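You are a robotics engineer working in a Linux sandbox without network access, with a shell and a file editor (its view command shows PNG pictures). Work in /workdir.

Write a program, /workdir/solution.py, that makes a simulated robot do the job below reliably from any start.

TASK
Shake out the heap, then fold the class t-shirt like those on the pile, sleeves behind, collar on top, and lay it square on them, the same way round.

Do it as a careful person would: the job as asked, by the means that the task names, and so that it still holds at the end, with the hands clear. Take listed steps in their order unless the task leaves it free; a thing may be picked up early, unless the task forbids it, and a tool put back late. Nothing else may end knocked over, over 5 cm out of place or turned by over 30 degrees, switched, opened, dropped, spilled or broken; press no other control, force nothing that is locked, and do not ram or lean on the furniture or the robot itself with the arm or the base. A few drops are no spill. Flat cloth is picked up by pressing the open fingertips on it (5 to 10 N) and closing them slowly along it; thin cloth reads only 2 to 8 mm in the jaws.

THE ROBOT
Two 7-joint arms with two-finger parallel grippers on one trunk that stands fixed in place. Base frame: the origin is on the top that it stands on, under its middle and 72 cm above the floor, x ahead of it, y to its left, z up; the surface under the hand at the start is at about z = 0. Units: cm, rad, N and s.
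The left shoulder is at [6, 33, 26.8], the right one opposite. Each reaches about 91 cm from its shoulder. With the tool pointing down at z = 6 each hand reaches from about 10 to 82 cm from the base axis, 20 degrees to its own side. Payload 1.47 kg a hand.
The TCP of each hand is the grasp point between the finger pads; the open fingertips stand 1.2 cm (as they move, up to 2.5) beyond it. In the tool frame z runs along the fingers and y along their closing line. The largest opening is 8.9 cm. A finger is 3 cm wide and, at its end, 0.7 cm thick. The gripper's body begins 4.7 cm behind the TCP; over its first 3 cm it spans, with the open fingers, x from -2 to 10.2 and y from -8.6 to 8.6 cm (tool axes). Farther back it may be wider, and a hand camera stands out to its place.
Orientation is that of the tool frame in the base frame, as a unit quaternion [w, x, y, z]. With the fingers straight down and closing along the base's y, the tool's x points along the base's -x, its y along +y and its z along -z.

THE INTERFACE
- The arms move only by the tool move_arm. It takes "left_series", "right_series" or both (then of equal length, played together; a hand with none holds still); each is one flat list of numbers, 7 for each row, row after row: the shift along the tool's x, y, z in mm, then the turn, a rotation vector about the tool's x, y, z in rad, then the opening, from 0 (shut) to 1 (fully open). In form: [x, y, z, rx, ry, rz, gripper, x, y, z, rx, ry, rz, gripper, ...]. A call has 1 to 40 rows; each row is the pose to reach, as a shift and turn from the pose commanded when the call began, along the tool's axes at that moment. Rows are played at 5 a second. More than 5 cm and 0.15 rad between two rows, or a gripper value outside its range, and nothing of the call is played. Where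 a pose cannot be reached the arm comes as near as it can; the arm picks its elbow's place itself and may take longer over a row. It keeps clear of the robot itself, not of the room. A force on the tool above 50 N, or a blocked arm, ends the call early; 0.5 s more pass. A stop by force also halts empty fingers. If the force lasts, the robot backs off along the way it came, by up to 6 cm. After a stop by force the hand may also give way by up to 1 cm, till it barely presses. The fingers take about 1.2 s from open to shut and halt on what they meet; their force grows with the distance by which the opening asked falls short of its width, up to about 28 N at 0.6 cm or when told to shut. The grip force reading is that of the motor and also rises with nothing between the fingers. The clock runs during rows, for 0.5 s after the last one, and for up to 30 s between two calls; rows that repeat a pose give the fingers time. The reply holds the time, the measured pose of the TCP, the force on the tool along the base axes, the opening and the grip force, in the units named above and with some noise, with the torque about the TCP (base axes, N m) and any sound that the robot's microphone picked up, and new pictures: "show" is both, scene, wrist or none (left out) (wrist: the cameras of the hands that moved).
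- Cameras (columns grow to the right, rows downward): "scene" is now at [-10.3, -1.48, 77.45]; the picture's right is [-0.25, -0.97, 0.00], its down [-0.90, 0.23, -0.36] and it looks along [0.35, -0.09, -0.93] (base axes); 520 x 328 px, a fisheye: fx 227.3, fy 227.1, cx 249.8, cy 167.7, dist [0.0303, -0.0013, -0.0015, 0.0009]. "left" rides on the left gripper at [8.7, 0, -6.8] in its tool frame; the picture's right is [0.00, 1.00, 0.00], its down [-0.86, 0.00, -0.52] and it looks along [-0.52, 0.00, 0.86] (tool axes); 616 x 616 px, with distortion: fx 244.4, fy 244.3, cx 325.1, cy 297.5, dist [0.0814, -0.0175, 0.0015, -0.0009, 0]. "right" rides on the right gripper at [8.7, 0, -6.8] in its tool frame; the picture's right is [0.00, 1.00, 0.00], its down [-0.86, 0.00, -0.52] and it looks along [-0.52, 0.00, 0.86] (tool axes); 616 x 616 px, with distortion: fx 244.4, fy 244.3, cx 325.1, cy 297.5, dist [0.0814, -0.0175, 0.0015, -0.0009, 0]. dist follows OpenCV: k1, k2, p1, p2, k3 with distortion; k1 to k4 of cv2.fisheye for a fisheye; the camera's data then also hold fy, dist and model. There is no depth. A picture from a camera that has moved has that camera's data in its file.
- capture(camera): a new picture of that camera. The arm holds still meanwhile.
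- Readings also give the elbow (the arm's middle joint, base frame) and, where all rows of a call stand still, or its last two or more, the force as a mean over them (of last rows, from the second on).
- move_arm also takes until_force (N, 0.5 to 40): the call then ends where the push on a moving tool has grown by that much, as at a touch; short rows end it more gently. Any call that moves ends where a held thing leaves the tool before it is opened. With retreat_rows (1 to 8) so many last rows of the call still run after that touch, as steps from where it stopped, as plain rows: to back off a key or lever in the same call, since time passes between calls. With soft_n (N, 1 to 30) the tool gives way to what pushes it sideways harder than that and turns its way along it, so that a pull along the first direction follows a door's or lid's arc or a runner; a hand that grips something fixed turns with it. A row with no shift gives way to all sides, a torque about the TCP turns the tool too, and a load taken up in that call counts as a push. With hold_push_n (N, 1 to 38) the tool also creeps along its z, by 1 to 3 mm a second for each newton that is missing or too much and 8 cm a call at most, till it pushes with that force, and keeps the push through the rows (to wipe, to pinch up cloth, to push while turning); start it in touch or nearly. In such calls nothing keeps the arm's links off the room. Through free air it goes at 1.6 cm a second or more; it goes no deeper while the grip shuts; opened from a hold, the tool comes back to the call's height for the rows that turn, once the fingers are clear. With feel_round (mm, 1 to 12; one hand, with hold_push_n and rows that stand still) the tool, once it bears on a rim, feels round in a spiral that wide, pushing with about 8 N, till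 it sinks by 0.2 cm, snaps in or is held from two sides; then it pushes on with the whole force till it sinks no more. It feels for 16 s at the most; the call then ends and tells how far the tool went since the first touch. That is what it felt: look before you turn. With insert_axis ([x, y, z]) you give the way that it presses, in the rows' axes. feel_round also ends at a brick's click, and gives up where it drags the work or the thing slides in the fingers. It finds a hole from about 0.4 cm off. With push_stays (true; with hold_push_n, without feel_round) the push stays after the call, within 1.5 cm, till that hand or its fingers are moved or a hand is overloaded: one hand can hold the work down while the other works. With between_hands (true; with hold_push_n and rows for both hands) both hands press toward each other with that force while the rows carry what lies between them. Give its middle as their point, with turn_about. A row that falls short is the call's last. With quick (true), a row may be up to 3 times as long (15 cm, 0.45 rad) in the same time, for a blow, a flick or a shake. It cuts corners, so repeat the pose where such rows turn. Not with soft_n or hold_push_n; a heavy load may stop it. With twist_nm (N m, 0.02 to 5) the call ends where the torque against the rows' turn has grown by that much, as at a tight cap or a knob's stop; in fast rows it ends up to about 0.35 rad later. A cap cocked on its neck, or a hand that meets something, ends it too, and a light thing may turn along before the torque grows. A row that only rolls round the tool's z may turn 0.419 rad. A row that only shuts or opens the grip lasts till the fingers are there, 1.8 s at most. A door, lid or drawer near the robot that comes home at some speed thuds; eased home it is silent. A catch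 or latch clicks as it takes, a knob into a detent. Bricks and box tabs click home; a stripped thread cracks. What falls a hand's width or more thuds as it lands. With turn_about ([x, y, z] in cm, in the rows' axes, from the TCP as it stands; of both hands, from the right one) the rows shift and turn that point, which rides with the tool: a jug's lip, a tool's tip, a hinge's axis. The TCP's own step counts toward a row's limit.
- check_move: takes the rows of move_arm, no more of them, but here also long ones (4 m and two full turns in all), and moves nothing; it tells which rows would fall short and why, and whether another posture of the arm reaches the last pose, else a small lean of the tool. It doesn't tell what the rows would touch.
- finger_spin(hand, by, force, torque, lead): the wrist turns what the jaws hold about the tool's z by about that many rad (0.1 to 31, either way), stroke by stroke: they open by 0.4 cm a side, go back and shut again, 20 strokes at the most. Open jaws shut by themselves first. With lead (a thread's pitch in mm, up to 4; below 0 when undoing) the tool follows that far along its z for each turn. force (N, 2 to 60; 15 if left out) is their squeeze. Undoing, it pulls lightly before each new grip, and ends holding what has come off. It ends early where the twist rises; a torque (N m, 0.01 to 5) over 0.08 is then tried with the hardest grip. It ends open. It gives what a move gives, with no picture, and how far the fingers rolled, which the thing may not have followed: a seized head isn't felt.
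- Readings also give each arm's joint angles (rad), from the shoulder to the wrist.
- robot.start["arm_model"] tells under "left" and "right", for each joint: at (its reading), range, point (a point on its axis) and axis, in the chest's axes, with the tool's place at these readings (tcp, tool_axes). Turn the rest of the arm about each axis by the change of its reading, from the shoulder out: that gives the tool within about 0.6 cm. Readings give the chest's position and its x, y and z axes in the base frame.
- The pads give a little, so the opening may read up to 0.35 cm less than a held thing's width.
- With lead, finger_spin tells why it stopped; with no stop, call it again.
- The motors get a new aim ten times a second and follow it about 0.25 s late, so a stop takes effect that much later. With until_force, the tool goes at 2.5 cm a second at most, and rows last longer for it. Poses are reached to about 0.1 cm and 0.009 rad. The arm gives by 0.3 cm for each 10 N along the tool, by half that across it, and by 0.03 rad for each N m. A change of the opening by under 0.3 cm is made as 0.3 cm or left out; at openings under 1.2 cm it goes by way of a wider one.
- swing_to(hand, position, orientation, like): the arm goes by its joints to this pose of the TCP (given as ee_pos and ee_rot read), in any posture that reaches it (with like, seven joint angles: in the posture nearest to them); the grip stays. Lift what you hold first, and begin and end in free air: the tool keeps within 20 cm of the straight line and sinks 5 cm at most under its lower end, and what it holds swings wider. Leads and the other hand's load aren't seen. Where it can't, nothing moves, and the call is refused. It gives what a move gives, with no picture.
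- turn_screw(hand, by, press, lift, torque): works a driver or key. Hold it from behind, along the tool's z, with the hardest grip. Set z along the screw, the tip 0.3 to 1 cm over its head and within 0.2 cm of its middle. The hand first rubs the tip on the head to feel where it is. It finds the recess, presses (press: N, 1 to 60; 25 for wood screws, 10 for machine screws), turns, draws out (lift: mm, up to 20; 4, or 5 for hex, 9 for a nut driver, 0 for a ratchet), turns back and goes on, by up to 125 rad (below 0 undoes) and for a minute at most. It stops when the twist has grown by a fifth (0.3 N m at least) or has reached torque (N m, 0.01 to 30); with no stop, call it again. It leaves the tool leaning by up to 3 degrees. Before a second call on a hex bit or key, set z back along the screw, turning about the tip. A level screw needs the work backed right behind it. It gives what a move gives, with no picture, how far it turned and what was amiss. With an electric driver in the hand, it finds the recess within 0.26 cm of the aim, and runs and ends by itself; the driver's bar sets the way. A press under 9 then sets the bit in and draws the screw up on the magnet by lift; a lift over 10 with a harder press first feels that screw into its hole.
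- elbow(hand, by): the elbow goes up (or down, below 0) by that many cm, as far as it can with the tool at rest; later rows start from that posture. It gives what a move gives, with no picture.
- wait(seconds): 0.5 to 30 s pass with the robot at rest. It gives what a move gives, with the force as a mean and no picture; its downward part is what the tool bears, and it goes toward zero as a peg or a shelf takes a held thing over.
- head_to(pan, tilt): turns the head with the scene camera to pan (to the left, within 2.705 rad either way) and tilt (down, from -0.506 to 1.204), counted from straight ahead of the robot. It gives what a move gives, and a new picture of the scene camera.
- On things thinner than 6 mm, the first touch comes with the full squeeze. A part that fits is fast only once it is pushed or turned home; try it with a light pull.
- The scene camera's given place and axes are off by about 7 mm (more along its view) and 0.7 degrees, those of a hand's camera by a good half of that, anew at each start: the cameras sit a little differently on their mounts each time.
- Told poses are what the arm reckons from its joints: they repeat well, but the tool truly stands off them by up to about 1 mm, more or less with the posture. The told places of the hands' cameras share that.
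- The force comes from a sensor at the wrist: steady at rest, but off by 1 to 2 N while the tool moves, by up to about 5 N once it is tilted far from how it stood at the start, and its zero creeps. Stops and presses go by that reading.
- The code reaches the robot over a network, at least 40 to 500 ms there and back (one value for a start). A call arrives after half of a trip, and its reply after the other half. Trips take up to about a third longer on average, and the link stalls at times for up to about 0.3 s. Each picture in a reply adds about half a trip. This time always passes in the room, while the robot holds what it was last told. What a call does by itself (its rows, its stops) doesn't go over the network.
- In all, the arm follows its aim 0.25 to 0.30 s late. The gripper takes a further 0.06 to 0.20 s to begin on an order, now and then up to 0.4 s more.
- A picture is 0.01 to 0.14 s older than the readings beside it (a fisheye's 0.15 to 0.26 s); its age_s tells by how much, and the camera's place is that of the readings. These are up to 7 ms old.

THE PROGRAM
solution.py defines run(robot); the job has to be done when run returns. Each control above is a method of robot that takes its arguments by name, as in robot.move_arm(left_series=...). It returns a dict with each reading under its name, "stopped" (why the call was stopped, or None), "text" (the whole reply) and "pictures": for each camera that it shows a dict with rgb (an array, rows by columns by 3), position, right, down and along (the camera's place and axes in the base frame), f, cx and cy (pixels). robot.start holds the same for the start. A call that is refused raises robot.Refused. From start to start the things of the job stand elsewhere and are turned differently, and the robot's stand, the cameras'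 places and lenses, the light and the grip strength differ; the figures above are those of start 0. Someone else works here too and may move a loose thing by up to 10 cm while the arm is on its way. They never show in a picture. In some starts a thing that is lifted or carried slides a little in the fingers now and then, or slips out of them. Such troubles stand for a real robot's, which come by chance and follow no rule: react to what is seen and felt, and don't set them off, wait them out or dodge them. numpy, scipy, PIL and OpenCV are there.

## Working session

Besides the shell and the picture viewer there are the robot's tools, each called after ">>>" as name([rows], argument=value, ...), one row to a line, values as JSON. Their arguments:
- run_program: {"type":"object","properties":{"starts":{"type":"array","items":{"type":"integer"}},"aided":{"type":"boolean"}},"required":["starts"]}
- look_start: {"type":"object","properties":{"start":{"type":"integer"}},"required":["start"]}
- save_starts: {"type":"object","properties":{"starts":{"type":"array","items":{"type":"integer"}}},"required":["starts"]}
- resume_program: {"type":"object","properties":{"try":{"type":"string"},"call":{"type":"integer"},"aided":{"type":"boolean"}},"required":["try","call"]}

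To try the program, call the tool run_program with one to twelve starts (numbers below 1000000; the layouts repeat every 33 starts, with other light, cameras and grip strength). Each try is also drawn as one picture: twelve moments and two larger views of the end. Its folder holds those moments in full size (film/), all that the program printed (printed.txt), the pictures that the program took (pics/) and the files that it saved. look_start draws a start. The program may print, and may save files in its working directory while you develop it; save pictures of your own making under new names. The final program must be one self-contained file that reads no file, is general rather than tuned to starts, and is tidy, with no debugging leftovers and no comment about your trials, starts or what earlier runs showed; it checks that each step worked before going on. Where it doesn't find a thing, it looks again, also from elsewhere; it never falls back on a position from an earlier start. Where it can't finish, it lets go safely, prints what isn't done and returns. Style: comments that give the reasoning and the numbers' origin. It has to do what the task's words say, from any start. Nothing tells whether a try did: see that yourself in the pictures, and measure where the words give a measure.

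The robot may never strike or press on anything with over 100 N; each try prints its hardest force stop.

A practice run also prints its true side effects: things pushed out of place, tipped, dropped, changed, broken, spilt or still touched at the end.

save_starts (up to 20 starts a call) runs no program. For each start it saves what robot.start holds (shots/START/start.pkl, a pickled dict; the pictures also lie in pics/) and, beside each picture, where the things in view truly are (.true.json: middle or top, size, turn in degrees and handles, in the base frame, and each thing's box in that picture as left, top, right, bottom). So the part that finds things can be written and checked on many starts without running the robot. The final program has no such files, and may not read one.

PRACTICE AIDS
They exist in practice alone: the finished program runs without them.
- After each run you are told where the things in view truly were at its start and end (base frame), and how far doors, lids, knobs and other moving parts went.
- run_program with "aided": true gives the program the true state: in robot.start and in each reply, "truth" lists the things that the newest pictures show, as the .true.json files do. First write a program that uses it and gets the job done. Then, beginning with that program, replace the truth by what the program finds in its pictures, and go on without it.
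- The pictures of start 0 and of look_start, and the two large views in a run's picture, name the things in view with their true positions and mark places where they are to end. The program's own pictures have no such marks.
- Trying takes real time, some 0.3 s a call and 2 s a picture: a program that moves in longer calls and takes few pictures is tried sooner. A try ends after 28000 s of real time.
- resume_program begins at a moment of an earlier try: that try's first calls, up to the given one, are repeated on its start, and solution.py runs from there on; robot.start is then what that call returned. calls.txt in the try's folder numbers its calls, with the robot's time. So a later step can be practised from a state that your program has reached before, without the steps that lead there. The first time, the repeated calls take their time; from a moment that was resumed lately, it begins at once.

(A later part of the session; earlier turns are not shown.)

```bash
cd /workdir; for s in runs/031_*; do echo $s $(grep '^[0-9]' $s/log.txt | tail -1 | cut -d' ' -f1-4); grep 'packet \|ONPILE\|SAYS\|RESULT\|OVERT\|FLAT\|notflat\|Error\|END c' $s/log.txt | cut -c1-200 | sed 's/ own .* neck/ neck/; s/ print \([0-9]*\) .*/ p\1/'; done
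```

```text
runs/031_start168 204 [2735 t=512.9 c=33]
   FLAT t=272 41.8,32.6 p26
   packet 28,-11 46 LW 24.4,17.9 w 17.0,17.9,18.4,18.4,17.9 out 0.1,0.5 fill 0.95 pr 0.3,-0.3 rough 6
   packet 19,12 163 LW 24.0,18.1 w 17.0,17.9,18.4,18.6,18.0 out 0.5,0.5 fill 0.95 pr 0.3,-0.7 rough 5
   packet -3,15 174 LW 25.4,18.6 w 17.4,18.6,18.9,19.0,18.6 out 0.2,0.5 fill 0.94 pr 1.1,-0.6 rough 6
   ONPILE t=504 off -0.0,1.3 ext 11.1,10.5 11.3,9.2 LW 22.4,19.8 w 18.9,19.8,20.3,19.2,18.0 rough 5
   END corners -10.9,8.5,-11.0,-7.1,10.7,-8.0,8.8,11.4 neck 12.4,0.9 top 10.2
   RESULT t=504 []
runs/031_start174 590 [7002 t=1247.6 c=59]
   FLAT t=221 42.7,31.7 p16
   packet 30,8 -103 LW 24.4,18.7 w 17.5,19.4,21.0,18.6,18.0 out 0.5,1.5 fill 0.96 pr 0.8,-0.7 rough 5
   packet 19,13 173 LW 24.5,19.3 w 17.9,19.2,20.7,19.0,18.2 out 0.1,1.1 fill 0.94 pr 0.3,-1.3 rough 5
   packet -3,15 176 LW 24.2,19.0 w 18.0,19.3,20.1,18.8,18.1 out 0.2,0.6 fill 0.95 pr 0.5,-1.2 rough 6
   ONPILE t=388 off -0.7,0.8 ext 11.3,10.5 11.7,9.7 LW 23.0,20.2 w 18.5,19.4,20.5,19.9,20.1 rough 6
   END corners 10.6,9.5,-10.5,8.5,-11.3,-8.8,10.7,-8.1 neck 11.4,0.7 top 10.6
   RESULT t=388 []
SAYS At 428 s: the folded shirt is to be redone.
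   FLAT t=886 42.5,32.0 p18
   packet 28,-10 50 LW 25.2,16.9 w 16.0,16.7,17.1,17.1,16.9 out 0.5,0.2 fill 0.95 pr -0.1,-0.5 rough 6
   packet 19,13 168 LW 25.5,17.1 w 16.2,16.6,17.1,17.3,17.2 out 0.4,0.4 fill 0.93 pr 0.0,-0.3 rough 5
   packet -4,13 171 LW 26.0,16.3 w 16.0,16.4,16.8,16.1,15.9 out 0.3,0.8 fill 0.96 pr 0.7,0.2 rough 6
SAYS At 1079 s: the cloth is not in the right hand.
SAYS At 1119 s: the shirt is not to be seen on the table.
   ONPILE t=1124 off 0.2,1.2 ext 15.0,12.6 10.8,8.7 LW 25.8,21.3 w 17.6,20.4,21.6,21.2,22.1 rough 13 does not lie square on the pile is not of the pile's size is not square is rumpled
   END corners 16.6,10.1,-10.2,8.1,-9.6,4.6,19.5,1.2 neck 12.0,9.1 top 10.5
   ONPILE t=1136 off 0.5,2.4 ext 14.8,12.6 10.9,8.7 LW 25.7,21.3 w 17.8,20.4,21.4,21.2,22.1 rough 12 does not lie square on the pile is not square is rumpled
   END corners 16.5,10.0,-10.7,7.2,-7.5,2.3,19.2,0.9 neck 12.1,9.2 top 10.4
   ONPILE t=1146 off 1.0,3.5 ext 14.6,12.6 11.0,8.7 LW 25.7,21.2 w 17.6,20.2,21.4,21.2,22.1 rough 12 does not lie square on the pile is not square
   END corners 15.9,10.3,-10.6,6.8,-6.6,0.8,18.5,1.3 neck 12.0,9.0 top 10.7
   RESULT t=1146 ['does not lie square on the pile', 'is not square']
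SAYS At 1188 s: the folded shirt does not lie square on the pile and is not square.
OVERTIME
runs/031_start177 304 [4100 t=685.1 c=41]
   notflat t=310 44.0,31.5 p24
   notflat t=398 42.3,32.7 p18
   FLAT t=480 41.9,32.9 p28
   packet 29,-10 48 LW 24.6,17.1 w 15.8,16.6,17.4,17.4,17.0 out 0.4,0.4 fill 0.94 pr 0.7,-0.0 rough 7
   packet 20,12 167 LW 24.8,17.3 w 16.0,17.0,17.6,17.5,17.2 out 0.4,0.4 fill 0.93 pr 0.6,-0.4 rough 5
   packet -4,14 170 LW 25.2,16.7 w 15.9,16.4,17.3,17.0,16.6 out 0.3,0.5 fill 0.95 pr 1.4,-0.2 rough 6
   ONPILE t=677 off -0.1,1.0 ext 11.7,9.8 12.0,8.5 LW 23.7,18.2 w 16.7,17.4,18.1,18.7,18.6 rough 6
   END corners 9.6,9.6,-11.4,8.7,-12.0,-7.3,10.9,-7.8 neck 11.0,1.0 top 10.2
   RESULT t=677 []
runs/031_start179 197 [3234 t=429.1 c=33]
   notflat t=259 41.7,27.2 p18
SAYS At 308 s: a hand falls short of where it is sent.
SAYS At 312 s: a hand falls short of where it is sent.
SAYS At 318 s: a hand falls short of where it is sent.
SAYS At 322 s: a hand falls short of where it is sent.
SAYS At 326 s: a hand falls short of where it is sent.
SAYS At 332 s: a hand falls short of where it is sent.
SAYS At 337 s: a hand falls short of where it is sent.
SAYS At 341 s: a hand falls short of where it is sent.
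SAYS At 345 s: a hand falls short of where it is sent.
SAYS At 349 s: a hand falls short of where it is sent.
SAYS At 355 s: a hand falls short of where it is sent.
SAYS At 361 s: a hand falls short of where it is sent.
SAYS At 366 s: a hand falls short of where it is sent.
SAYS At 370 s: a hand falls short of where it is sent.
SAYS At 374 s: a hand falls short of where it is sent.
SAYS At 378 s: a hand falls short of where it is sent.
SAYS At 382 s: a hand falls short of where it is sent.
SAYS At 387 s: a hand falls short of where it is sent.
SAYS At 392 s: a hand falls short of where it is sent.
SAYS At 395 s: a hand falls short of where it is sent.
SAYS At 401 s: a hand falls short of where it is sent.
SAYS At 407 s: a hand falls short of where it is sent.
SAYS At 412 s: a hand falls short of where it is sent.
SAYS At 416 s: a hand falls short of where it is sent.
SAYS At 421 s: a hand falls short of where it is sent.
SAYS Not done: a hand falls short of where it is sent.
SAYS Not done: a hand falls short of where it is sent.
runs/031_start181 424 [5189 t=968.5 c=48]
   FLAT t=231 42.1,31.2 p26
   packet 31,-5 60 LW 24.7,17.6 w 16.2,17.2,18.8,17.9,17.4 out 0.2,1.2 fill 0.94 pr 1.0,-0.3 rough 6
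   packet 19,12 166 LW 24.4,17.6 w 16.6,17.2,18.7,17.6,17.5 out 0.4,1.0 fill 0.94 pr 0.2,-0.7 rough 5
   packet -4,16 171 LW 24.7,17.3 w 16.0,16.9,18.4,17.3,17.2 out 0.3,1.0 fill 0.94 pr 1.0,-0.3 rough 6
   ONPILE t=426 off 0.1,1.0 ext 11.1,9.5 11.3,8.5 LW 22.5,18.0 w 17.2,17.3,18.2,18.4,18.6 rough 5
   END corners -10.6,9.1,-12.0,-7.1,10.3,-7.7,11.3,9.4 neck 11.6,0.9 top 10.6
   RESULT t=426 []
SAYS At 460 s: the folded shirt is to be redone.
   notflat t=684 41.8,31.2 p0
   FLAT t=774 40.6,31.1 p27
   packet 38,5 -165 LW 23.6,17.3 w 15.7,17.4,18.6,18.3,17.1 out 0.2,0.9 fill 0.95 pr 1.3,-0.3 rough 6
   packet 19,12 173 LW 23.8,17.2 w 15.8,17.1,18.3,18.2,17.0 out 0.3,0.8 fill 0.96 pr 1.7,-0.8 rough 6
   packet -5,16 173 LW 23.9,17.3 w 15.7,17.2,18.5,18.4,17.2 out 0.2,0.7 fill 0.96 pr 1.6,-0.8 rough 6
   ONPILE t=964 off 0.5,0.8 ext 11.4,10.2 10.8,8.6 LW 22.2,18.8 w 17.0,17.4,18.6,19.5,19.2 rough 5
   END corners -10.9,8.7,-10.9,-7.1,10.4,-8.3,10.3,10.0 neck 11.7,1.4 top 10.8
   RESULT t=964 []
runs/031_start184 263 [3712 t=600.8 c=36]
   FLAT t=386 40.9,31.2 p22
   packet 28,-9 47 LW 23.1,16.1 w 14.9,15.4,16.1,16.3,15.9 out 0.2,0.3 fill 0.94 pr 0.4,0.6 rough 6
   packet 20,12 164 LW 23.3,15.9 w 15.4,15.4,16.1,16.2,15.8 out 0.2,0.3 fill 0.93 pr 0.3,0.5 rough 5
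   packet -3,13 164 LW 24.8,16.3 w 15.6,16.5,16.9,16.4,15.2 out 0.3,0.4 fill 0.93 pr 1.3,0.9 rough 6
   ONPILE t=595 off -0.5,1.5 ext 10.5,9.9 10.8,8.0 LW 21.3,18.0 w 15.6,16.1,17.7,18.4,18.8 rough 6
   END corners -11.1,8.6,-10.9,-7.3,10.1,-8.7,8.6,10.7 neck 10.4,0.9 top 11.2
   RESULT t=595 []
runs/031_start185 570 [6907 t=1293.1 c=60]
   FLAT t=248 42.3,32.1 p23
   packet 29,-9 49 LW 23.8,16.5 w 15.0,16.2,16.9,16.9,16.5 out 0.3,0.4 fill 0.94 pr 0.6,0.5 rough 8
   packet 20,12 168 LW 23.9,16.8 w 15.1,16.1,16.8,17.1,16.9 out 0.2,0.3 fill 0.92 pr 0.6,0.4 rough 6
   packet -4,16 172 LW 24.7,16.6 w 14.8,15.9,16.7,17.0,16.8 out 0.1,0.3 fill 0.93 pr 1.6,1.3 rough 7
   ONPILE t=460 off 1.0,1.5 ext 12.2,9.9 10.8,8.4 LW 23.0,18.3 w 15.4,16.1,17.5,18.7,19.0 rough 9
   END corners 8.8,10.4,-11.3,8.0,-10.9,-6.9,11.2,-8.4 neck 11.9,1.2 top 10.2
   RESULT t=460 []
SAYS At 500 s: the folded shirt is to be redone.
   notflat t=834 33.2,28.2 p8
   notflat t=912 39.2,32.0 p21
   notflat t=993 40.5,31.9 p26
   FLAT t=1072 42.0,32.0 p26
   packet 30,-9 52 LW 23.8,16.6 w 15.7,16.3,17.1,17.3,16.4 out 0.3,0.5 fill 0.96 pr 0.6,-0.2 rough 7
   packet 20,12 168 LW 23.7,16.8 w 15.6,16.0,17.1,17.7,17.0 out 0.3,0.5 fill 0.94 pr 0.4,0.1 rough 6
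   packet -5,16 168 LW 24.3,16.7 w 15.6,16.2,17.1,17.6,17.0 out 0.3,0.5 fill 0.94 pr 1.5,1.4 rough 6
   ONPILE t=1275 off 0.4,1.6 ext 11.8,10.0 10.5,8.3 LW 22.3,18.3 w 16.6,16.1,17.9,18.7,18.8 rough 7
   END corners 9.3,10.0,-10.7,8.8,-10.3,-6.7,10.6,-7.8 neck 11.7,1.3 top 11.1
   ONPILE t=1291 off 0.5,1.0 ext 11.9,9.2 10.4,8.5 LW 22.3,17.7 w 16.6,16.1,17.3,18.4,17.9 rough 8
   END corners 9.9,8.5,-10.2,8.5,-10.5,-6.7,11.1,-8.2 neck 11.7,0.1 top 10.3
   RESULT t=1291 []
runs/031_start189 432 [5505 t=1006.1 c=47]
   FLAT t=242 42.2,31.8 p27
   packet 36,-5 167 LW 24.8,17.0 w 16.1,17.3,18.2,17.3,16.4 out 0.2,0.8 fill 0.94 pr 1.2,-0.7 rough 5
   packet 20,12 171 LW 25.1,16.6 w 15.8,16.5,17.7,17.3,16.5 out 0.2,0.9 fill 0.96 pr 1.3,-0.2 rough 5
   packet -3,14 169 LW 25.1,16.7 w 15.8,16.7,17.7,17.1,16.3 out 0.3,0.8 fill 0.95 pr 1.5,-0.1 rough 6
   ONPILE t=477 off -0.5,0.7 ext 11.1,10.4 11.9,9.8 LW 23.0,20.2 w 17.4,19.2,20.8,20.7,19.3 rough 5
   END corners -10.9,8.6,-11.9,-7.5,9.8,-8.6,9.2,10.6 neck 11.3,0.1 top 9.9
   RESULT t=477 []
SAYS At 514 s: the folded shirt is to be redone.
   FLAT t=762 41.4,31.7 p23
   packet 35,-6 162 LW 24.3,16.7 w 16.0,16.8,17.7,16.8,16.0 out 0.1,0.6 fill 0.95 pr 1.1,-0.8 rough 5
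   packet 20,12 168 LW 24.8,16.3 w 15.7,16.6,17.4,16.4,15.7 out 0.1,0.8 fill 0.96 pr 1.2,-0.4 rough 5
   packet -4,14 167 LW 24.8,16.4 w 15.8,16.6,17.3,16.4,15.4 out 0.2,0.7 fill 0.96 pr 1.4,-0.2 rough 6
   ONPILE t=998 off -0.5,1.2 ext 10.8,10.9 11.4,9.1 LW 22.1,20.0 w 17.4,19.1,20.7,20.2,19.0 rough 6
   END corners -11.0,7.6,-10.9,-8.4,10.7,-7.1,7.4,12.3 neck 11.1,1.4 top 10.0
   RESULT t=998 []
runs/031_start191 264 [3497 t=610.4 c=38]
   FLAT t=405 41.3,32.0 p27
   packet 28,-7 52 LW 24.0,18.6 w 16.8,17.8,18.7,19.3,19.1 out 0.1,0.6 fill 0.94 pr 0.6,-0.7 rough 7
   packet 19,12 164 LW 24.2,18.7 w 16.9,18.1,18.8,20.0,19.8 out 0.1,1.1 fill 0.93 pr 1.0,-0.9 rough 5
   packet -7,16 166 LW 25.0,18.9 w 17.2,18.1,18.9,19.9,19.7 out 0.3,0.9 fill 0.92 pr 1.9,0.1 rough 6
   ONPILE t=604 off 0.1,0.9 ext 11.1,10.8 11.5,10.3 LW 22.6,21.1 w 16.9,18.3,20.1,22.2,21.3 rough 7
   END corners 8.9,11.7,-11.5,7.4,-10.7,-8.9,9.3,-8.9 neck 11.2,1.1 top 10.5
   RESULT t=604 []
runs/031_start192 276 [4110 t=713.6 c=41]
   FLAT t=494 42.0,31.6 p20
   packet 27,-12 42 LW 24.8,17.2 w 17.0,17.7,17.9,17.2,16.8 out 0.1,0.7 fill 0.97 pr -0.0,-0.7 rough 7
   packet 19,12 166 LW 24.8,17.5 w 17.3,17.9,18.2,17.1,16.9 out 0.1,0.7 fill 0.95 pr 0.1,-0.5 rough 5
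   packet -6,16 167 LW 25.0,17.3 w 16.9,17.6,17.8,16.9,16.8 out 0.6,0.7 fill 0.96 pr 1.0,-0.2 rough 6
   ONPILE t=706 off 0.3,0.2 ext 12.0,9.3 11.3,9.2 LW 23.3,18.5 w 17.2,17.6,18.7,19.0,19.2 rough 6
   END corners 10.2,9.0,-11.3,8.3,-11.9,-8.5,10.5,-8.9 neck 11.2,0.2 top 9.9
   RESULT t=706 []
runs/031_start194 398 [5133 t=900.2 c=43]
   FLAT t=207 41.7,31.4 p26
   packet 28,9 -109 LW 23.3,16.2 w 15.3,16.0,16.6,16.9,15.8 out 0.4,0.5 fill 0.94 pr 1.1,-0.3 rough 5
   packet 19,12 174 LW 23.9,16.2 w 15.3,15.7,16.6,17.1,16.2 out 0.2,0.8 fill 0.95 pr 1.3,-0.0 rough 5
   packet -3,14 169 LW 24.0,15.8 w 15.4,15.8,16.9,16.7,15.4 out 0.4,0.7 fill 0.96 pr 1.5,0.5 rough 6
   ONPILE t=417 off 0.6,0.2 ext 10.9,8.2 9.9,8.7 LW 20.9,16.9 w 15.4,15.4,16.6,16.9,17.4 rough 6
   END corners 10.5,8.9,-9.8,8.1,-10.4,-7.8,10.5,-8.7 neck 11.0,-0.0 top 10.8
   RESULT t=417 []
SAYS At 453 s: the folded shirt is to be redone.
   notflat t=610 38.3,27.5 p0
   FLAT t=691 40.9,30.6 p26
   packet 26,3 -49 LW 23.1,16.8 w 14.9,15.8,17.2,17.4,16.7 out 0.4,0.9 fill 0.93 pr 1.1,-0.3 rough 8
   packet 19,13 173 LW 23.2,16.7 w 15.2,15.8,17.1,16.9,16.5 out 0.1,0.7 fill 0.92 pr 0.8,-0.4 rough 5
   packet -3,14 167 LW 23.5,16.3 w 15.2,15.5,16.4,16.4,16.4 out 0.3,0.5 fill 0.93 pr 1.3,0.2 rough 5
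   ONPILE t=892 off 0.1,-0.3 ext 11.1,8.0 11.1,9.0 LW 22.3,17.0 w 15.4,15.9,16.6,17.5,17.4 rough 6
   END corners -10.3,7.7,-11.9,-6.3,10.3,-8.8,11.2,7.9 neck 11.0,-1.9 top 10.5
   RESULT t=892 []
runs/031_start197 362 [5070 t=813.7 c=41]
   FLAT t=208 42.2,32.3 p25
   packet 28,-4 59 LW 23.9,16.4 w 16.0,17.0,18.0,16.3,15.9 out 0.1,1.1 fill 0.96 pr 1.2,-0.6 rough 6
   packet 19,12 166 LW 23.6,16.6 w 16.1,16.7,18.3,16.4,16.0 out 0.3,1.3 fill 0.95 pr 0.4,-1.1 rough 5
   packet -4,15 166 LW 25.0,17.0 w 16.4,17.0,18.9,17.0,16.6 out 0.2,1.4 fill 0.95 pr 1.4,-0.9 rough 6
   ONPILE t=390 off -1.5,1.1 ext 9.8,9.2 12.5,9.3 LW 22.4,18.5 w 16.6,18.3,18.9,18.5,18.7 rough 10
   END corners 9.9,9.6,-14.0,9.7,-13.7,-5.5,8.5,-6.5 neck 9.1,4.0 top 10.2
   ONPILE t=406 off -1.2,0.3 ext 9.8,9.1 12.7,9.1 LW 22.5,18.2 w 16.9,17.7,18.6,18.7,18.6 rough 6
   END corners 10.1,9.2,-13.2,9.3,-13.4,-6.1,9.8,-6.3 neck 9.6,3.7 top 10.3
   RESULT t=406 []
SAYS At 439 s: the folded shirt is to be redone.
   FLAT t=622 41.5,32.1 p26
   packet 27,-3 54 LW 24.1,16.7 w 15.8,17.6,18.0,16.8,16.3 out 0.1,1.1 fill 0.96 pr 1.4,-1.0 rough 6
   packet 19,12 168 LW 23.9,16.6 w 15.8,17.7,18.1,17.1,16.1 out 0.1,1.2 fill 0.96 pr 0.9,-1.3 rough 5
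   packet -4,16 168 LW 25.1,17.1 w 16.2,18.2,18.6,17.9,16.6 out 0.1,1.1 fill 0.97 pr 1.7,-1.0 rough 6
   ONPILE t=807 off 0.8,1.1 ext 11.9,10.2 10.6,9.3 LW 22.6,19.5 w 17.5,18.1,19.6,20.0,20.0 rough 8
   END corners 10.6,9.8,-11.3,9.2,-11.7,-6.4,11.0,-6.5 neck 11.8,2.7 top 10.3
   RESULT t=807 []
```

```bash
cd /workdir; cat dev/vp.py; grep -v 'truth' runs/031_start179/log.txt | sed -n '/t=259/,$p' | head -48 | cut -c1-400
```

```text
import sys,glob,cv2,numpy as np,re
# vp.py run size pattern starts... : the top views whose names match
run=sys.argv[1]; H=int(sys.argv[2]); rows=[]; N=1560//H
for s in sys.argv[4:]:
    for f in sorted(glob.glob(f'runs/{run}_start{s}/v[0-9]*.png')):
        if re.search(sys.argv[3],f.split('/')[-1]):
            im=cv2.resize(cv2.imread(f),(H,H),interpolation=cv2.INTER_AREA); cv2.putText(im,s+' '+f.split('/')[-1][4:-4],(2,11),0,.42,(255,255,255),1); rows.append(im)
rows+=[rows[0]*0]*(-len(rows)%N)
cv2.imwrite('v/a.jpg',np.vstack([np.hstack(rows[i:i+N]) for i in range(0,len(rows),N)]),[cv2.IMWRITE_JPEG_QUALITY,88])
90 [1821 t=259.1 c=27] follow<travel L -42.5,22.8,23.0,-3.9,-0.0,0.0 w2.96 F0 q2.5,0.1,0.5,1.9,-0.0,1.2,-1.0 R -16.5,-24.8,43.0,2.8,-0.0,-0.0 w2.96 F-1 q0.3,0.7,2.8,1.9,-0.2,1.9,0.3  
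   notflat t=259 41.7,27.2 print 18 -13.8,1.1 13,14,14,14,13,13,15,16,14 14,14,14,14,13,13,13,13,12 rough 10
92 [1828 t=263.8 c=30] set_elbow<set_elbows L -42.5,22.7,23.0,-3.9,-0.0,0.0 w2.96 F0 q2.5,0.1,0.5,1.9,-0.0,1.2,-1.0 R -16.5,-24.9,43.0,2.8,-0.0,-0.0 w2.96 F-0 q0.1,0.7,2.9,1.9,-0.1,1.9,0.2  
93 [1832 t=268.0 c=30] swing<set_elbow L -42.5,22.7,23.0,-3.9,-0.0,0.0 w2.96 F0 q2.5,0.1,0.5,1.9,-0.0,1.2,-1.0 R -16.5,-24.9,43.0,2.8,0.0,0.0 w2.96 F-1 q2.7,-0.7,0.1,1.9,0.0,1.9,-0.1  
94 [1840 t=271.2 c=30] follow<travel L -19.3,16.5,0.4,-4.1,-0.0,0.0 w2.96 F1 q2.3,-0.1,0.3,2.9,0.1,0.4,-1.6 R -25.1,-6.8,0.5,3.2,-0.0,-0.0 w2.99 F2 q2.6,0.2,-0.2,2.5,0.1,0.5,-0.9  
95 [1909 t=279.0 c=30] pinch<take_sleeves L -19.5,16.3,0.1,-4.1,-0.0,-0.0 w0.41 F7 q2.3,-0.1,0.3,2.8,0.1,0.4,-1.6 R -25.2,-6.6,0.3,3.2,-0.0,0.0 w0.72 F7 q2.6,0.2,-0.2,2.5,0.1,0.5,-0.9  
96 [1921 t=280.6 c=30] pinch<take_sleeves L -19.4,16.5,2.8,-4.1,-0.0,-0.0 w0.41 F0 q2.3,-0.2,0.3,2.8,0.1,0.5,-1.6 R -25.1,-6.8,2.8,3.2,-0.0,-0.0 w0.32 F-1 q2.6,0.1,-0.2,2.5,0.0,0.6,-0.8  
   sleeves 1 print 18
97 [1963 t=286.0 c=31] lay_down<spread L -57.9,31.7,39.8,-3.2,-0.3,0.0 w0.41 F1 q2.7,0.4,0.6,1.1,-0.2,1.4,0.0 R -60.2,7.6,40.1,3.0,-0.6,0.4 w0.32 F-0 q2.7,0.5,-0.2,1.1,0.1,0.8,-0.5  
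98 [1979 t=288.4 c=31] stretch<lay_down L -57.7,33.9,39.9,-3.2,-0.3,0.0 w0.41 F1 q2.7,0.4,0.7,1.1,-0.3,1.4,0.0 R -60.2,5.7,40.2,3.0,-0.6,0.4 w0.35 F-1 q2.7,0.5,-0.2,1.1,0.1,0.8,-0.4 stopped in row 2 (right hand): the force on the tool changed by as much as was asked; the commanded pose now lies on the row's line, as far along as t 
99 [1986 t=289.3 c=31] stretch<lay_down L -57.6,33.4,40.0,-3.2,-0.3,0.0 w0.41 F1 q2.7,0.4,0.7,1.1,-0.3,1.4,0.0 R -60.6,6.3,40.0,3.0,-0.6,0.4 w0.32 F0 q2.7,0.6,-0.2,1.0,0.1,0.9,-0.5  
100 [2010 t=291.8 c=31] shake<lay_down L -64.6,34.0,36.0,-3.2,-0.3,0.0 w0.41 F0 q2.9,0.8,0.6,0.6,-0.4,1.5,0.0 R -66.5,6.8,36.0,3.1,-0.6,0.4 w0.32 F-1 q2.7,1.0,-0.1,0.4,0.0,1.1,-0.4  right hand out of reach, approached as far as the arm can: row 2 (row 2: the arm is stretched; short by 1.1 cm and 0.0 rad)
101 [2019 t=292.8 c=31] swing<set_elbow L -64.5,34.0,36.0,-3.2,-0.3,0.0 w0.41 F1 q2.9,0.8,0.6,0.6,-0.4,1.5,0.0 R -66.5,6.9,36.1,3.0,-0.6,0.4 w0.32 F0 q2.7,1.0,-0.1,0.4,0.0,1.1,-0.4  
102 [2029 t=294.2 c=31] swing<set_elbow L -64.5,34.0,36.0,-3.2,-0.3,0.0 w0.41 F1 q2.9,0.8,0.6,0.6,-0.4,1.5,0.0 R -66.4,7.0,36.0,3.0,-0.6,0.4 w0.32 F-1 q2.7,1.0,-0.2,0.4,0.1,1.1,-0.4  
103 [2072 t=299.2 c=31] lay_down<spread L -19.0,29.3,1.7,-3.2,0.0,0.0 w0.41 F0 q2.5,-0.4,0.6,3.0,0.4,0.5,-0.6 R -21.6,2.6,1.9,3.0,-0.0,0.0 w0.32 F-1 q2.4,0.3,-0.2,2.3,0.1,0.6,-0.9  
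104 [2083 t=300.6 c=31] set_elbow<set_elbows L -19.0,29.3,1.7,-3.2,0.0,0.0 w0.41 F-0 q2.5,-0.4,0.6,3.0,0.4,0.5,-0.6 R -21.6,2.6,1.9,3.0,-0.0,0.0 w0.32 F-0 q2.9,0.3,-0.6,2.3,0.3,0.6,-1.0  
105 [2097 t=302.6 c=31] let_go<lay_down L -18.9,29.3,9.6,-3.2,-0.0,0.0 w2.99 F-0 q2.6,-0.7,0.5,2.9,0.4,0.9,-0.5 R -21.6,2.5,7.1,3.0,-0.0,0.0 w3.04 F-1 q2.8,0.2,-0.6,2.3,0.1,0.7,-0.9  right hand out of reach, approached as far as the arm can: row 3 (row 3: the arm would meet the robot's body; short by 2.8 cm and 0.0 rad)
106 [2102 t=303.8 c=31] set_elbow<set_elbows L -19.0,29.4,9.6,-3.2,0.0,0.0 w2.99 F0 q2.7,-0.7,0.4,2.9,0.3,0.9,-0.5 R -21.6,2.5,7.1,3.0,-0.0,0.0 w3.04 F-0 q2.8,0.2,-0.6,2.3,0.1,0.7,-0.9  
107 [2103 t=304.9 c=31] let_go<lay_down L -19.0,29.3,9.6,-3.2,0.0,0.0 w2.99 F-0 q2.7,-0.7,0.4,2.9,0.3,0.9,-0.5 R -21.6,2.5,7.1,3.0,-0.0,0.0 w3.04 F-0 q2.8,0.2,-0.6,2.3,0.1,0.7,-0.9  right hand out of reach, approached as far as the arm can: row 1 (row 1: the arm would meet the robot's body; short by 2.8 cm and 0.0 rad)
108 [2121 t=307.5 c=31] let_go<lay_down L -19.1,29.4,1.7,-3.3,-0.0,0.0 w0.29 F0 q2.6,-0.4,0.5,3.0,0.3,0.5,-0.5 R -21.6,2.6,1.9,3.0,0.0,0.0 w0.0 F-1 q2.6,0.3,-0.4,2.3,0.2,0.6,-0.9  
SAYS At 308 s: a hand falls short of where it is sent.
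109 [2132 t=308.8 c=31] set_elbow<set_elbows L -19.0,29.4,1.7,-3.3,-0.0,0.0 w0.29 F-0 q2.6,-0.4,0.5,3.0,0.3,0.5,-0.5 R -21.7,2.5,1.9,3.0,-0.0,0.0 w0.0 F-1 q2.8,0.3,-0.5,2.3,0.3,0.6,-1.0  
110 [2141 t=310.2 c=31] follow<travel L -19.1,29.3,9.0,-3.3,-0.0,0.0 w0.29 F-0 q2.6,-0.7,0.4,2.9,0.3,0.9,-0.5 R -21.6,2.5,6.7,3.0,-0.0,0.0 w0.0 F-0 q2.8,0.2,-0.6,2.3,0.1,0.7,-0.9  right hand out of reach, approached as far as the arm can: row 2 (row 2: the arm would meet the robot's body; short by 2.2 cm and 0.0 rad)
111 [2148 t=311.2 c=31] follow<travel L -19.1,29.3,9.0,-3.3,-0.0,0.0 w0.29 F-0 q2.6,-0.7,0.4,2.9,0.3,0.9,-0.5 R -21.6,2.5,6.7,3.0,-0.0,0.0 w0.0 F-0 q2.8,0.2,-0.6,2.3,0.1,0.7,-0.9  right hand out of reach, approached as far as the arm can: row 1 (row 1: the arm would meet the robot's body; short by 2.3 cm and 0.0 rad)
112 [2158 t=312.5 c=31] follow<travel L -19.1,29.4,1.7,-3.3,-0.0,0.0 w0.29 F0 q2.6,-0.4,0.5,3.0,0.4,0.5,-0.5 R -21.6,2.6,1.9,3.0,0.0,0.0 w0.0 F-0 q2.7,0.3,-0.4,2.3,0.2,0.6,-0.9  
SAYS At 312 s: a hand falls short of where it is sent.
113 [2175 t=314.2 c=31] follow<travel L -19.0,29.4,9.0,-3.3,-0.0,0.0 w0.29 F-0 q2.7,-0.7,0.4,2.9,0.3,0.9,-0.5 R -21.6,2.7,7.9,3.0,0.0,0.0 w0.0 F-0 q3.0,0.2,-0.8,2.3,0.2,0.7,-0.9  right hand out of reach, approached as far as the arm can: row 2 (row 2: the arm would meet the robot's body; short by 1.0 cm and 0.0 rad)
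114 [2183 t=315.3 c=31] set_elbow<set_elbows L -19.0,29.4,9.0,-3.3,-0.0,0.0 w0.29 F-0 q2.7,-0.7,0.4,2.9,0.3,0.9,-0.5 R -21.6,2.6,7.9,3.0,0.0,0.0 w0.0 F-1 q3.0,0.2,-0.8,2.3,0.2,0.7,-0.9  
115 [2189 t=316.4 c=31] follow<travel L -19.2,29.5,9.0,-3.3,-0.0,0.0 w0.29 F-0 q2.7,-0.7,0.4,2.9,0.3,0.9,-0.5 R -21.6,2.6,7.9,3.0,0.0,0.0 w0.0 F-0 q3.0,0.2,-0.8,2.3,0.2,0.8,-0.9  right hand out of reach, approached as far as the arm can: row 1 (row 1: the arm would meet the robot's body; short by 1.1 cm and 0.0 rad)
116 [2201 t=317.8 c=31] follow<travel L -19.0,29.4,1.8,-3.2,-0.0,0.0 w0.29 F0 q2.6,-0.4,0.5,3.0,0.3,0.5,-0.5 R -21.6,2.6,2.0,3.0,0.0,0.0 w0.0 F-0 q2.8,0.3,-0.5,2.3,0.2,0.6,-1.0  
SAYS At 318 s: a hand falls short of where it is sent.
117 [2215 t=319.0 c=31] set_elbow<set_elbows L -19.0,29.4,1.8,-3.2,-0.0,0.0 w0.29 F0 q2.6,-0.4,0.5,3.0,0.3,0.5,-0.5 R -21.6,2.6,2.0,3.0,0.0,0.0 w0.0 F-1 q2.8,0.3,-0.6,2.3,0.3,0.6,-1.0  
118 [2226 t=320.2 c=31] follow<travel L -18.9,29.4,8.9,-3.2,-0.0,0.0 w0.29 F-0 q2.6,-0.7,0.4,2.9,0.3,0.9,-0.5 R -21.5,2.7,7.8,3.0,0.0,0.0 w0.0 F-0 q2.9,0.1,-0.7,2.3,0.1,0.7,-0.9  right hand out of reach, approached as far as the arm can: row 2 (row 2: the arm would meet the robot's body; short by 1.2 cm and 0.0 rad)
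119 [2233 t=321.2 c=31] follow<travel L -19.1,29.4,9.1,-3.3,-0.0,0.0 w0.29 F-0 q2.6,-0.7,0.4,2.9,0.3,0.9,-0.5 R -21.5,2.7,7.8,3.0,0.0,0.0 w0.0 F-0 q2.9,0.1,-0.7,2.3,0.1,0.7,-0.9  right hand out of reach, approached as far as the arm can: row 1 (row 1: the arm would meet the robot's body; short by 1.2 cm and 0.0 rad)
120 [2242 t=322.5 c=31] follow<travel L -19.0,29.4,1.7,-3.2,-0.0,-0.0 w0.29 F0 q2.6,-0.4,0.5,3.0,0.4,0.5,-0.5 R -21.5,2.6,2.0,3.0,0.0,0.0 w0.0 F-1 q2.7,0.3,-0.5,2.3,0.2,0.6,-1.0  
SAYS At 322 s: a hand falls short of where it is sent.
121 [2251 t=323.8 c=31] follow<travel L -19.0,29.4,9.0,-3.2,-0.0,-0.0 w0.29 F-0 q2.7,-0.7,0.4,2.9,0.3,0.9,-0.5 R -21.6,2.6,6.9,3.0,0.0,0.0 w0.0 F-0 q2.8,0.2,-0.5,2.3,0.1,0.7,-0.9  right hand out of reach, approached as far as the arm can: row 2 (row 2: the arm would meet the robot's body; short by 2.2 cm and 0.0 rad)
122 [2256 t=324.8 c=31] follow<travel L -19.0,29.4,9.0,-3.2,-0.0,-0.0 w0.29 F-0 q2.7,-0.7,0.4,2.9,0.3,0.9,-0.5 R -21.6,2.6,6.9,3.0,0.0,0.0 w0.0 F-0 q2.8,0.2,-0.5,2.3,0.1,0.7,-0.9  right hand out of reach, approached as far as the arm can: row 1 (row 1: the arm would meet the robot's body; short by 2.1 cm and 0.0 rad)
123 [2264 t=325.9 c=31] follow<travel L -18.9,29.5,1.7,-3.2,-0.0,-0.0 w0.29 F0 q2.6,-0.4,0.5,3.0,0.4,0.5,-0.5 R -21.5,2.6,1.9,3.0,0.0,0.0 w0.0 F-1 q2.6,0.3,-0.4,2.3,0.2,0.6,-0.9  
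SAYS At 326 s: a hand falls short of where it is sent.
124 [2279 t=327.2 c=31] set_elbow<set_elbows L -19.0,29.5,1.8,-3.2,-0.0,-0.0 w0.29 F0 q2.6,-0.4,0.5,3.0,0.4,0.5,-0.5 R -21.5,2.6,1.9,3.0,0.0,0.0 w0.0 F-1 q2.8,0.3,-0.6,2.3,0.3,0.6,-1.0  
125 [2291 t=328.4 c=31] follow<travel L -18.9,29.5,9.0,-3.2,-0.0,-0.0 w0.29 F-0 q2.6,-0.7,0.4,2.9,0.3,0.9,-0.5 R -21.5,2.6,6.7,3.0,0.0,0.0 w0.0 F-0 q2.8,0.2,-0.5,2.3,0.1,0.7,-0.9  right hand out of reach, approached as far as the arm can: row 2 (row 2: the arm would meet the robot's body; short by 2.4 cm and 0.0 rad)
126 [2303 t=329.6 c=31] set_elbow<set_elbows L -19.0,29.5,9.0,-3.2,-0.0,-0.0 w0.29 F0 q2.8,-0.7,0.3,2.9,0.2,0.8,-0.4 R -21.5,2.6,6.6,3.0,0.0,0.0 w0.0 F-1 q2.8,0.2,-0.5,2.3,0.1,0.7,-0.9  
127 [2315 t=330.6 c=31] follow<travel L -18.9,29.5,9.0,-3.2,-0.0,-0.0 w0.29 F-0 q2.8,-0.7,0.3,2.9,0.2,0.8,-0.4 R -21.5,2.6,6.6,3.0,0.0,0.0 w0.0 F-0 q2.8,0.2,-0.5,2.3,0.1,0.7,-0.9  right hand out of reach, approached as far as the arm can: row 1 (row 1: the arm would meet the robot's body; short by 2.4 cm and 0.0 rad)
128 [2328 t=331.9 c=31] follow<travel L -18.9,29.6,1.7,-3.2,-0.0,-0.0 w0.29 F0 q2.8,-0.4,0.3,3.0,0.2,0.5,-0.4 R -21.4,2.7,1.9,3.0,0.0,0.0 w0.0 F-0 q2.7,0.3,-0.5,2.3,0.2,0.6,-1.0  
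SAYS At 332 s: a hand falls short of where it is sent.
129 [2346 t=334.5 c=31] follow<travel L -19.0,29.6,9.0,-3.2,-0.0,-0.0 w0.29 F-1 q2.8,-0.7,0.3,2.9,0.2,0.8,-0.4 R -21.5,2.6,7.8,3.0,0.0,0.0 w0.0 F-0 q3.0,0.2,-0.7,2.3,0.1,0.7,-0.9  right hand out of reach, approached as far as the arm can: row 2 (row 2: the arm would meet the robot's body; short by 1.2 cm and 0.0 rad)
130 [2353 t=335.5 c=31] follow<travel L -18.9,29.5,9.0,-3.2,-0.0,-0.0 w0.29 F-1 q2.8,-0.7,0.3,2.9,0.2,0.8,-0.4 R -21.5,2.6,7.8,3.0,0.0,0.0 w0.0 F-0 q3.0,0.2,-0.7,2.3,0.1,0.7,-0.9  right hand out of reach, approached as far as the arm can: row 1 (row 1: the arm would meet the robot's body; short by 1.2 cm and 0.0 rad)
```

```bash
cd /workdir; grep -v 'truth' runs/031_start174/log.txt | grep -B12 -A8 'not in the right hand' | cut -c1-330; grep -h 'force' runs/031_start174/log.txt | grep -v 'as much as' | cut -c1-400 | head
```

```text
495 [5898 t=1050.8 c=55] set_elbow<set_elbows L -13.0,20.4,1.0,-4.4,0.0,-0.1 w6.12 F0 q2.3,-0.5,0.5,3.1,0.3,0.5,-2.0 R -14.9,8.3,0.9,4.3,0.0,-0.0 w5.97 F0 q0.1,-0.8,1.9,2.2,1.0,1.0,-2.9  
496 [5956 t=1056.8 c=55] pinch<lift_onto_pile L -13.2,20.2,0.3,-4.4,0.0,-0.1 w0.77 F8 q2.2,-0.4,0.6,3.1,0.3,0.4,-2.0 R -14.9,8.6,0.4,4.3,0.0,-0.0 w0.71 F7 q0.0,-0.8,1.9,2.1,1.0,1.0,-2.9  
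497 [5969 t=1058.2 c=55] pinch<lift_onto_pile L -12.8,20.5,3.8,-4.4,0.1,-0.2 w0.77 F-0 q2.3,-0.7,0.6,3.1,0.3,0.6,-1.9 R -14.8,8.2,3.7,4.2,0.5,-0.1 w0.68 F0 q0.0,-1.1,1.9,1.8,0.6,1.3,-2.5  
   held 0.77,0.68
498 [5974 t=1059.0 c=55] set_elbow<set_elbows L -12.8,20.4,3.8,-4.4,0.1,-0.2 w0.77 F-0 q2.3,-0.7,0.6,3.1,0.3,0.6,-1.9 R -14.8,8.2,3.7,4.2,0.5,-0.1 w0.68 F0 q0.0,-1.1,1.9,1.8,0.6,1.3,-2.5  
499 [5987 t=1061.0 c=55] lift_onto_pile<attempt L -13.0,20.4,21.0,-4.4,0.0,-0.1 w0.77 F0 q2.3,-1.0,0.3,2.7,0.1,1.3,-2.0 R -14.9,8.4,21.0,4.3,0.4,-0.1 w0.68 F-1 q0.2,-0.8,1.6,1.7,0.5,1.5,-2.7  
500 [5993 t=1062.2 c=55] set_elbow<set_elbows L -13.1,20.4,21.0,-4.4,0.0,-0.1 w0.77 F-0 q1.9,-1.2,0.6,2.7,0.5,1.5,-2.3 R -14.9,8.4,21.0,4.3,0.4,-0.1 w0.68 F-1 q0.2,-0.8,1.6,1.7,0.5,1.5,-2.7  
501 [6022 t=1067.0 c=55] lift_onto_pile<attempt L -5.0,-11.4,31.7,-4.7,1.1,-0.2 w0.71 F-1 q2.0,0.3,0.4,1.7,-1.0,1.9,-2.2 R -12.3,-20.9,31.9,4.1,0.2,0.1 w0.68 F-1 q1.2,-1.3,0.6,2.3,0.5,2.0,-2.4  
502 [6028 t=1067.8 c=55] swing<set_elbow L -5.1,-11.4,31.7,-4.7,1.1,-0.2 w0.71 F-0 q2.0,0.3,0.4,1.7,-1.0,1.9,-2.2 R -12.4,-20.9,31.9,4.1,0.2,0.1 w0.68 F-1 q1.2,-1.3,0.7,2.3,0.5,2.0,-2.4  
503 [6049 t=1069.9 c=55] swing<set_elbow L -12.7,-6.0,43.6,-5.0,1.0,-0.6 w0.65 F0 q1.0,0.0,1.6,1.7,-1.1,1.9,-2.5 R -12.7,-20.2,32.7,4.1,0.2,0.1 w0.0 F0 q1.2,-1.3,0.7,2.2,0.5,1.9,-2.4 stopped (right hand): the force on the tool passed its limit at 50 N (the readings are from after the stop); the commanded pose is now the measured
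504 [6058 t=1071.4 c=55] set_elbow<set_elbows L -12.4,-6.3,43.6,-5.0,1.0,-0.6 w0.65 F-1 q1.4,0.8,1.9,1.7,-1.7,2.6,-2.4 R -12.7,-20.3,32.7,4.1,0.2,0.1 w0.0 F0 q1.2,-1.3,0.7,2.2,0.5,1.9,-2.4  
505 [6109 t=1079.1 c=55] lift_onto_pile<attempt L -23.2,3.2,7.2,-4.9,0.3,-0.2 w0.68 F3 q1.9,0.1,0.6,2.3,-0.5,0.9,-2.0 R -31.0,-6.2,7.2,4.0,0.3,-0.2 w0.0 F0 q0.4,-1.1,1.7,1.8,0.9,1.7,-2.2  
SAYS At 1079 s: the cloth is not in the right hand.
506 [6118 t=1080.9 c=55] let_go<put_down L -24.1,4.2,10.8,-4.9,0.3,-0.2 w2.96 F-0 q1.9,0.0,0.6,2.3,-0.4,0.9,-2.1 R -31.0,-6.2,7.3,4.0,0.3,-0.2 w0.0 F0 q0.4,-1.1,1.7,1.8,0.9,1.6,-2.2  
507 [6124 t=1082.7 c=55] set_elbow<set_elbows L -24.1,4.1,10.9,-4.9,0.3,-0.2 w2.96 F-0 q1.9,0.0,0.6,2.3,-0.4,0.9,-2.1 R -30.9,-6.1,7.3,4.0,0.3,-0.2 w0.0 F0 q-0.3,-0.4,2.8,1.9,0.1,1.2,-1.6  
508 [6136 t=1085.7 c=55] follow<travel L -16.7,24.9,43.0,-2.8,0.0,-0.0 w2.96 F0 q1.7,-0.9,0.5,1.9,0.4,2.0,-0.6 R -16.6,-25.0,43.0,2.8,-0.0,-0.0 w2.96 F-0 q0.1,0.7,2.9,1.9,-0.2,1.9,0.3  
509 [6141 t=1086.7 c=55] look_round<find_shirt L -16.7,24.9,43.0,-2.8,0.0,0.0 w2.96 F-0 q1.7,-0.9,0.5,1.9,0.4,2.0,-0.6 R -16.7,-25.0,43.0,2.8,-0.0,-0.0 w2.96 F0 q0.1,0.7,2.9,1.9,-0.2,1.9,0.2  
510 [6152 t=1089.2 c=55] look_round<find_shirt L -16.7,24.9,43.0,-2.8,0.0,0.0 w2.96 F-0 q1.7,-0.9,0.5,1.9,0.4,2.0,-0.6 R -16.7,-25.0,43.0,2.8,-0.0,-0.0 w2.96 F-0 q0.1,0.7,2.9,1.9,-0.2,1.9,0.2  
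511 [6162 t=1091.8 c=55] look_round<find_shirt L -16.7,24.9,43.0,-2.8,0.0,0.0 w2.96 F0 q1.7,-0.9,0.5,1.9,0.4,2.0,-0.6 R -16.7,-25.0,43.0,2.8,-0.0,-0.0 w2.96 F-0 q0.1,0.7,2.9,1.9,-0.2,1.9,0.2  
512 [6171 t=1093.4 c=56] look_round<find_shirt L -16.7,24.9,43.0,-2.8,0.0,0.0 w2.96 F-0 q1.7,-0.9,0.5,1.9,0.4,2.0,-0.6 R -16.7,-25.0,43.0,2.8,-0.0,-0.0 w2.96 F0 q0.1,0.7,2.9,1.9,-0.2,1.9,0.2  
513 [6185 t=1096.0 c=56] look_round<find_shirt L -16.7,24.9,43.0,-2.8,0.0,0.0 w2.96 F-0 q1.7,-0.9,0.5,1.9,0.4,2.0,-0.6 R -16.7,-25.0,43.0,2.8,-0.0,-0.0 w2.96 F-0 q0.1,0.7,2.9,1.9,-0.2,1.9,0.2  
503 [6049 t=1069.9 c=55] swing<set_elbow L -12.7,-6.0,43.6,-5.0,1.0,-0.6 w0.65 F0 q1.0,0.0,1.6,1.7,-1.1,1.9,-2.5 R -12.7,-20.2,32.7,4.1,0.2,0.1 w0.0 F0 q1.2,-1.3,0.7,2.2,0.5,1.9,-2.4 stopped (right hand): the force on the tool passed its limit at 50 N (the readings are from after the stop); the commanded pose is now the measured on 
```

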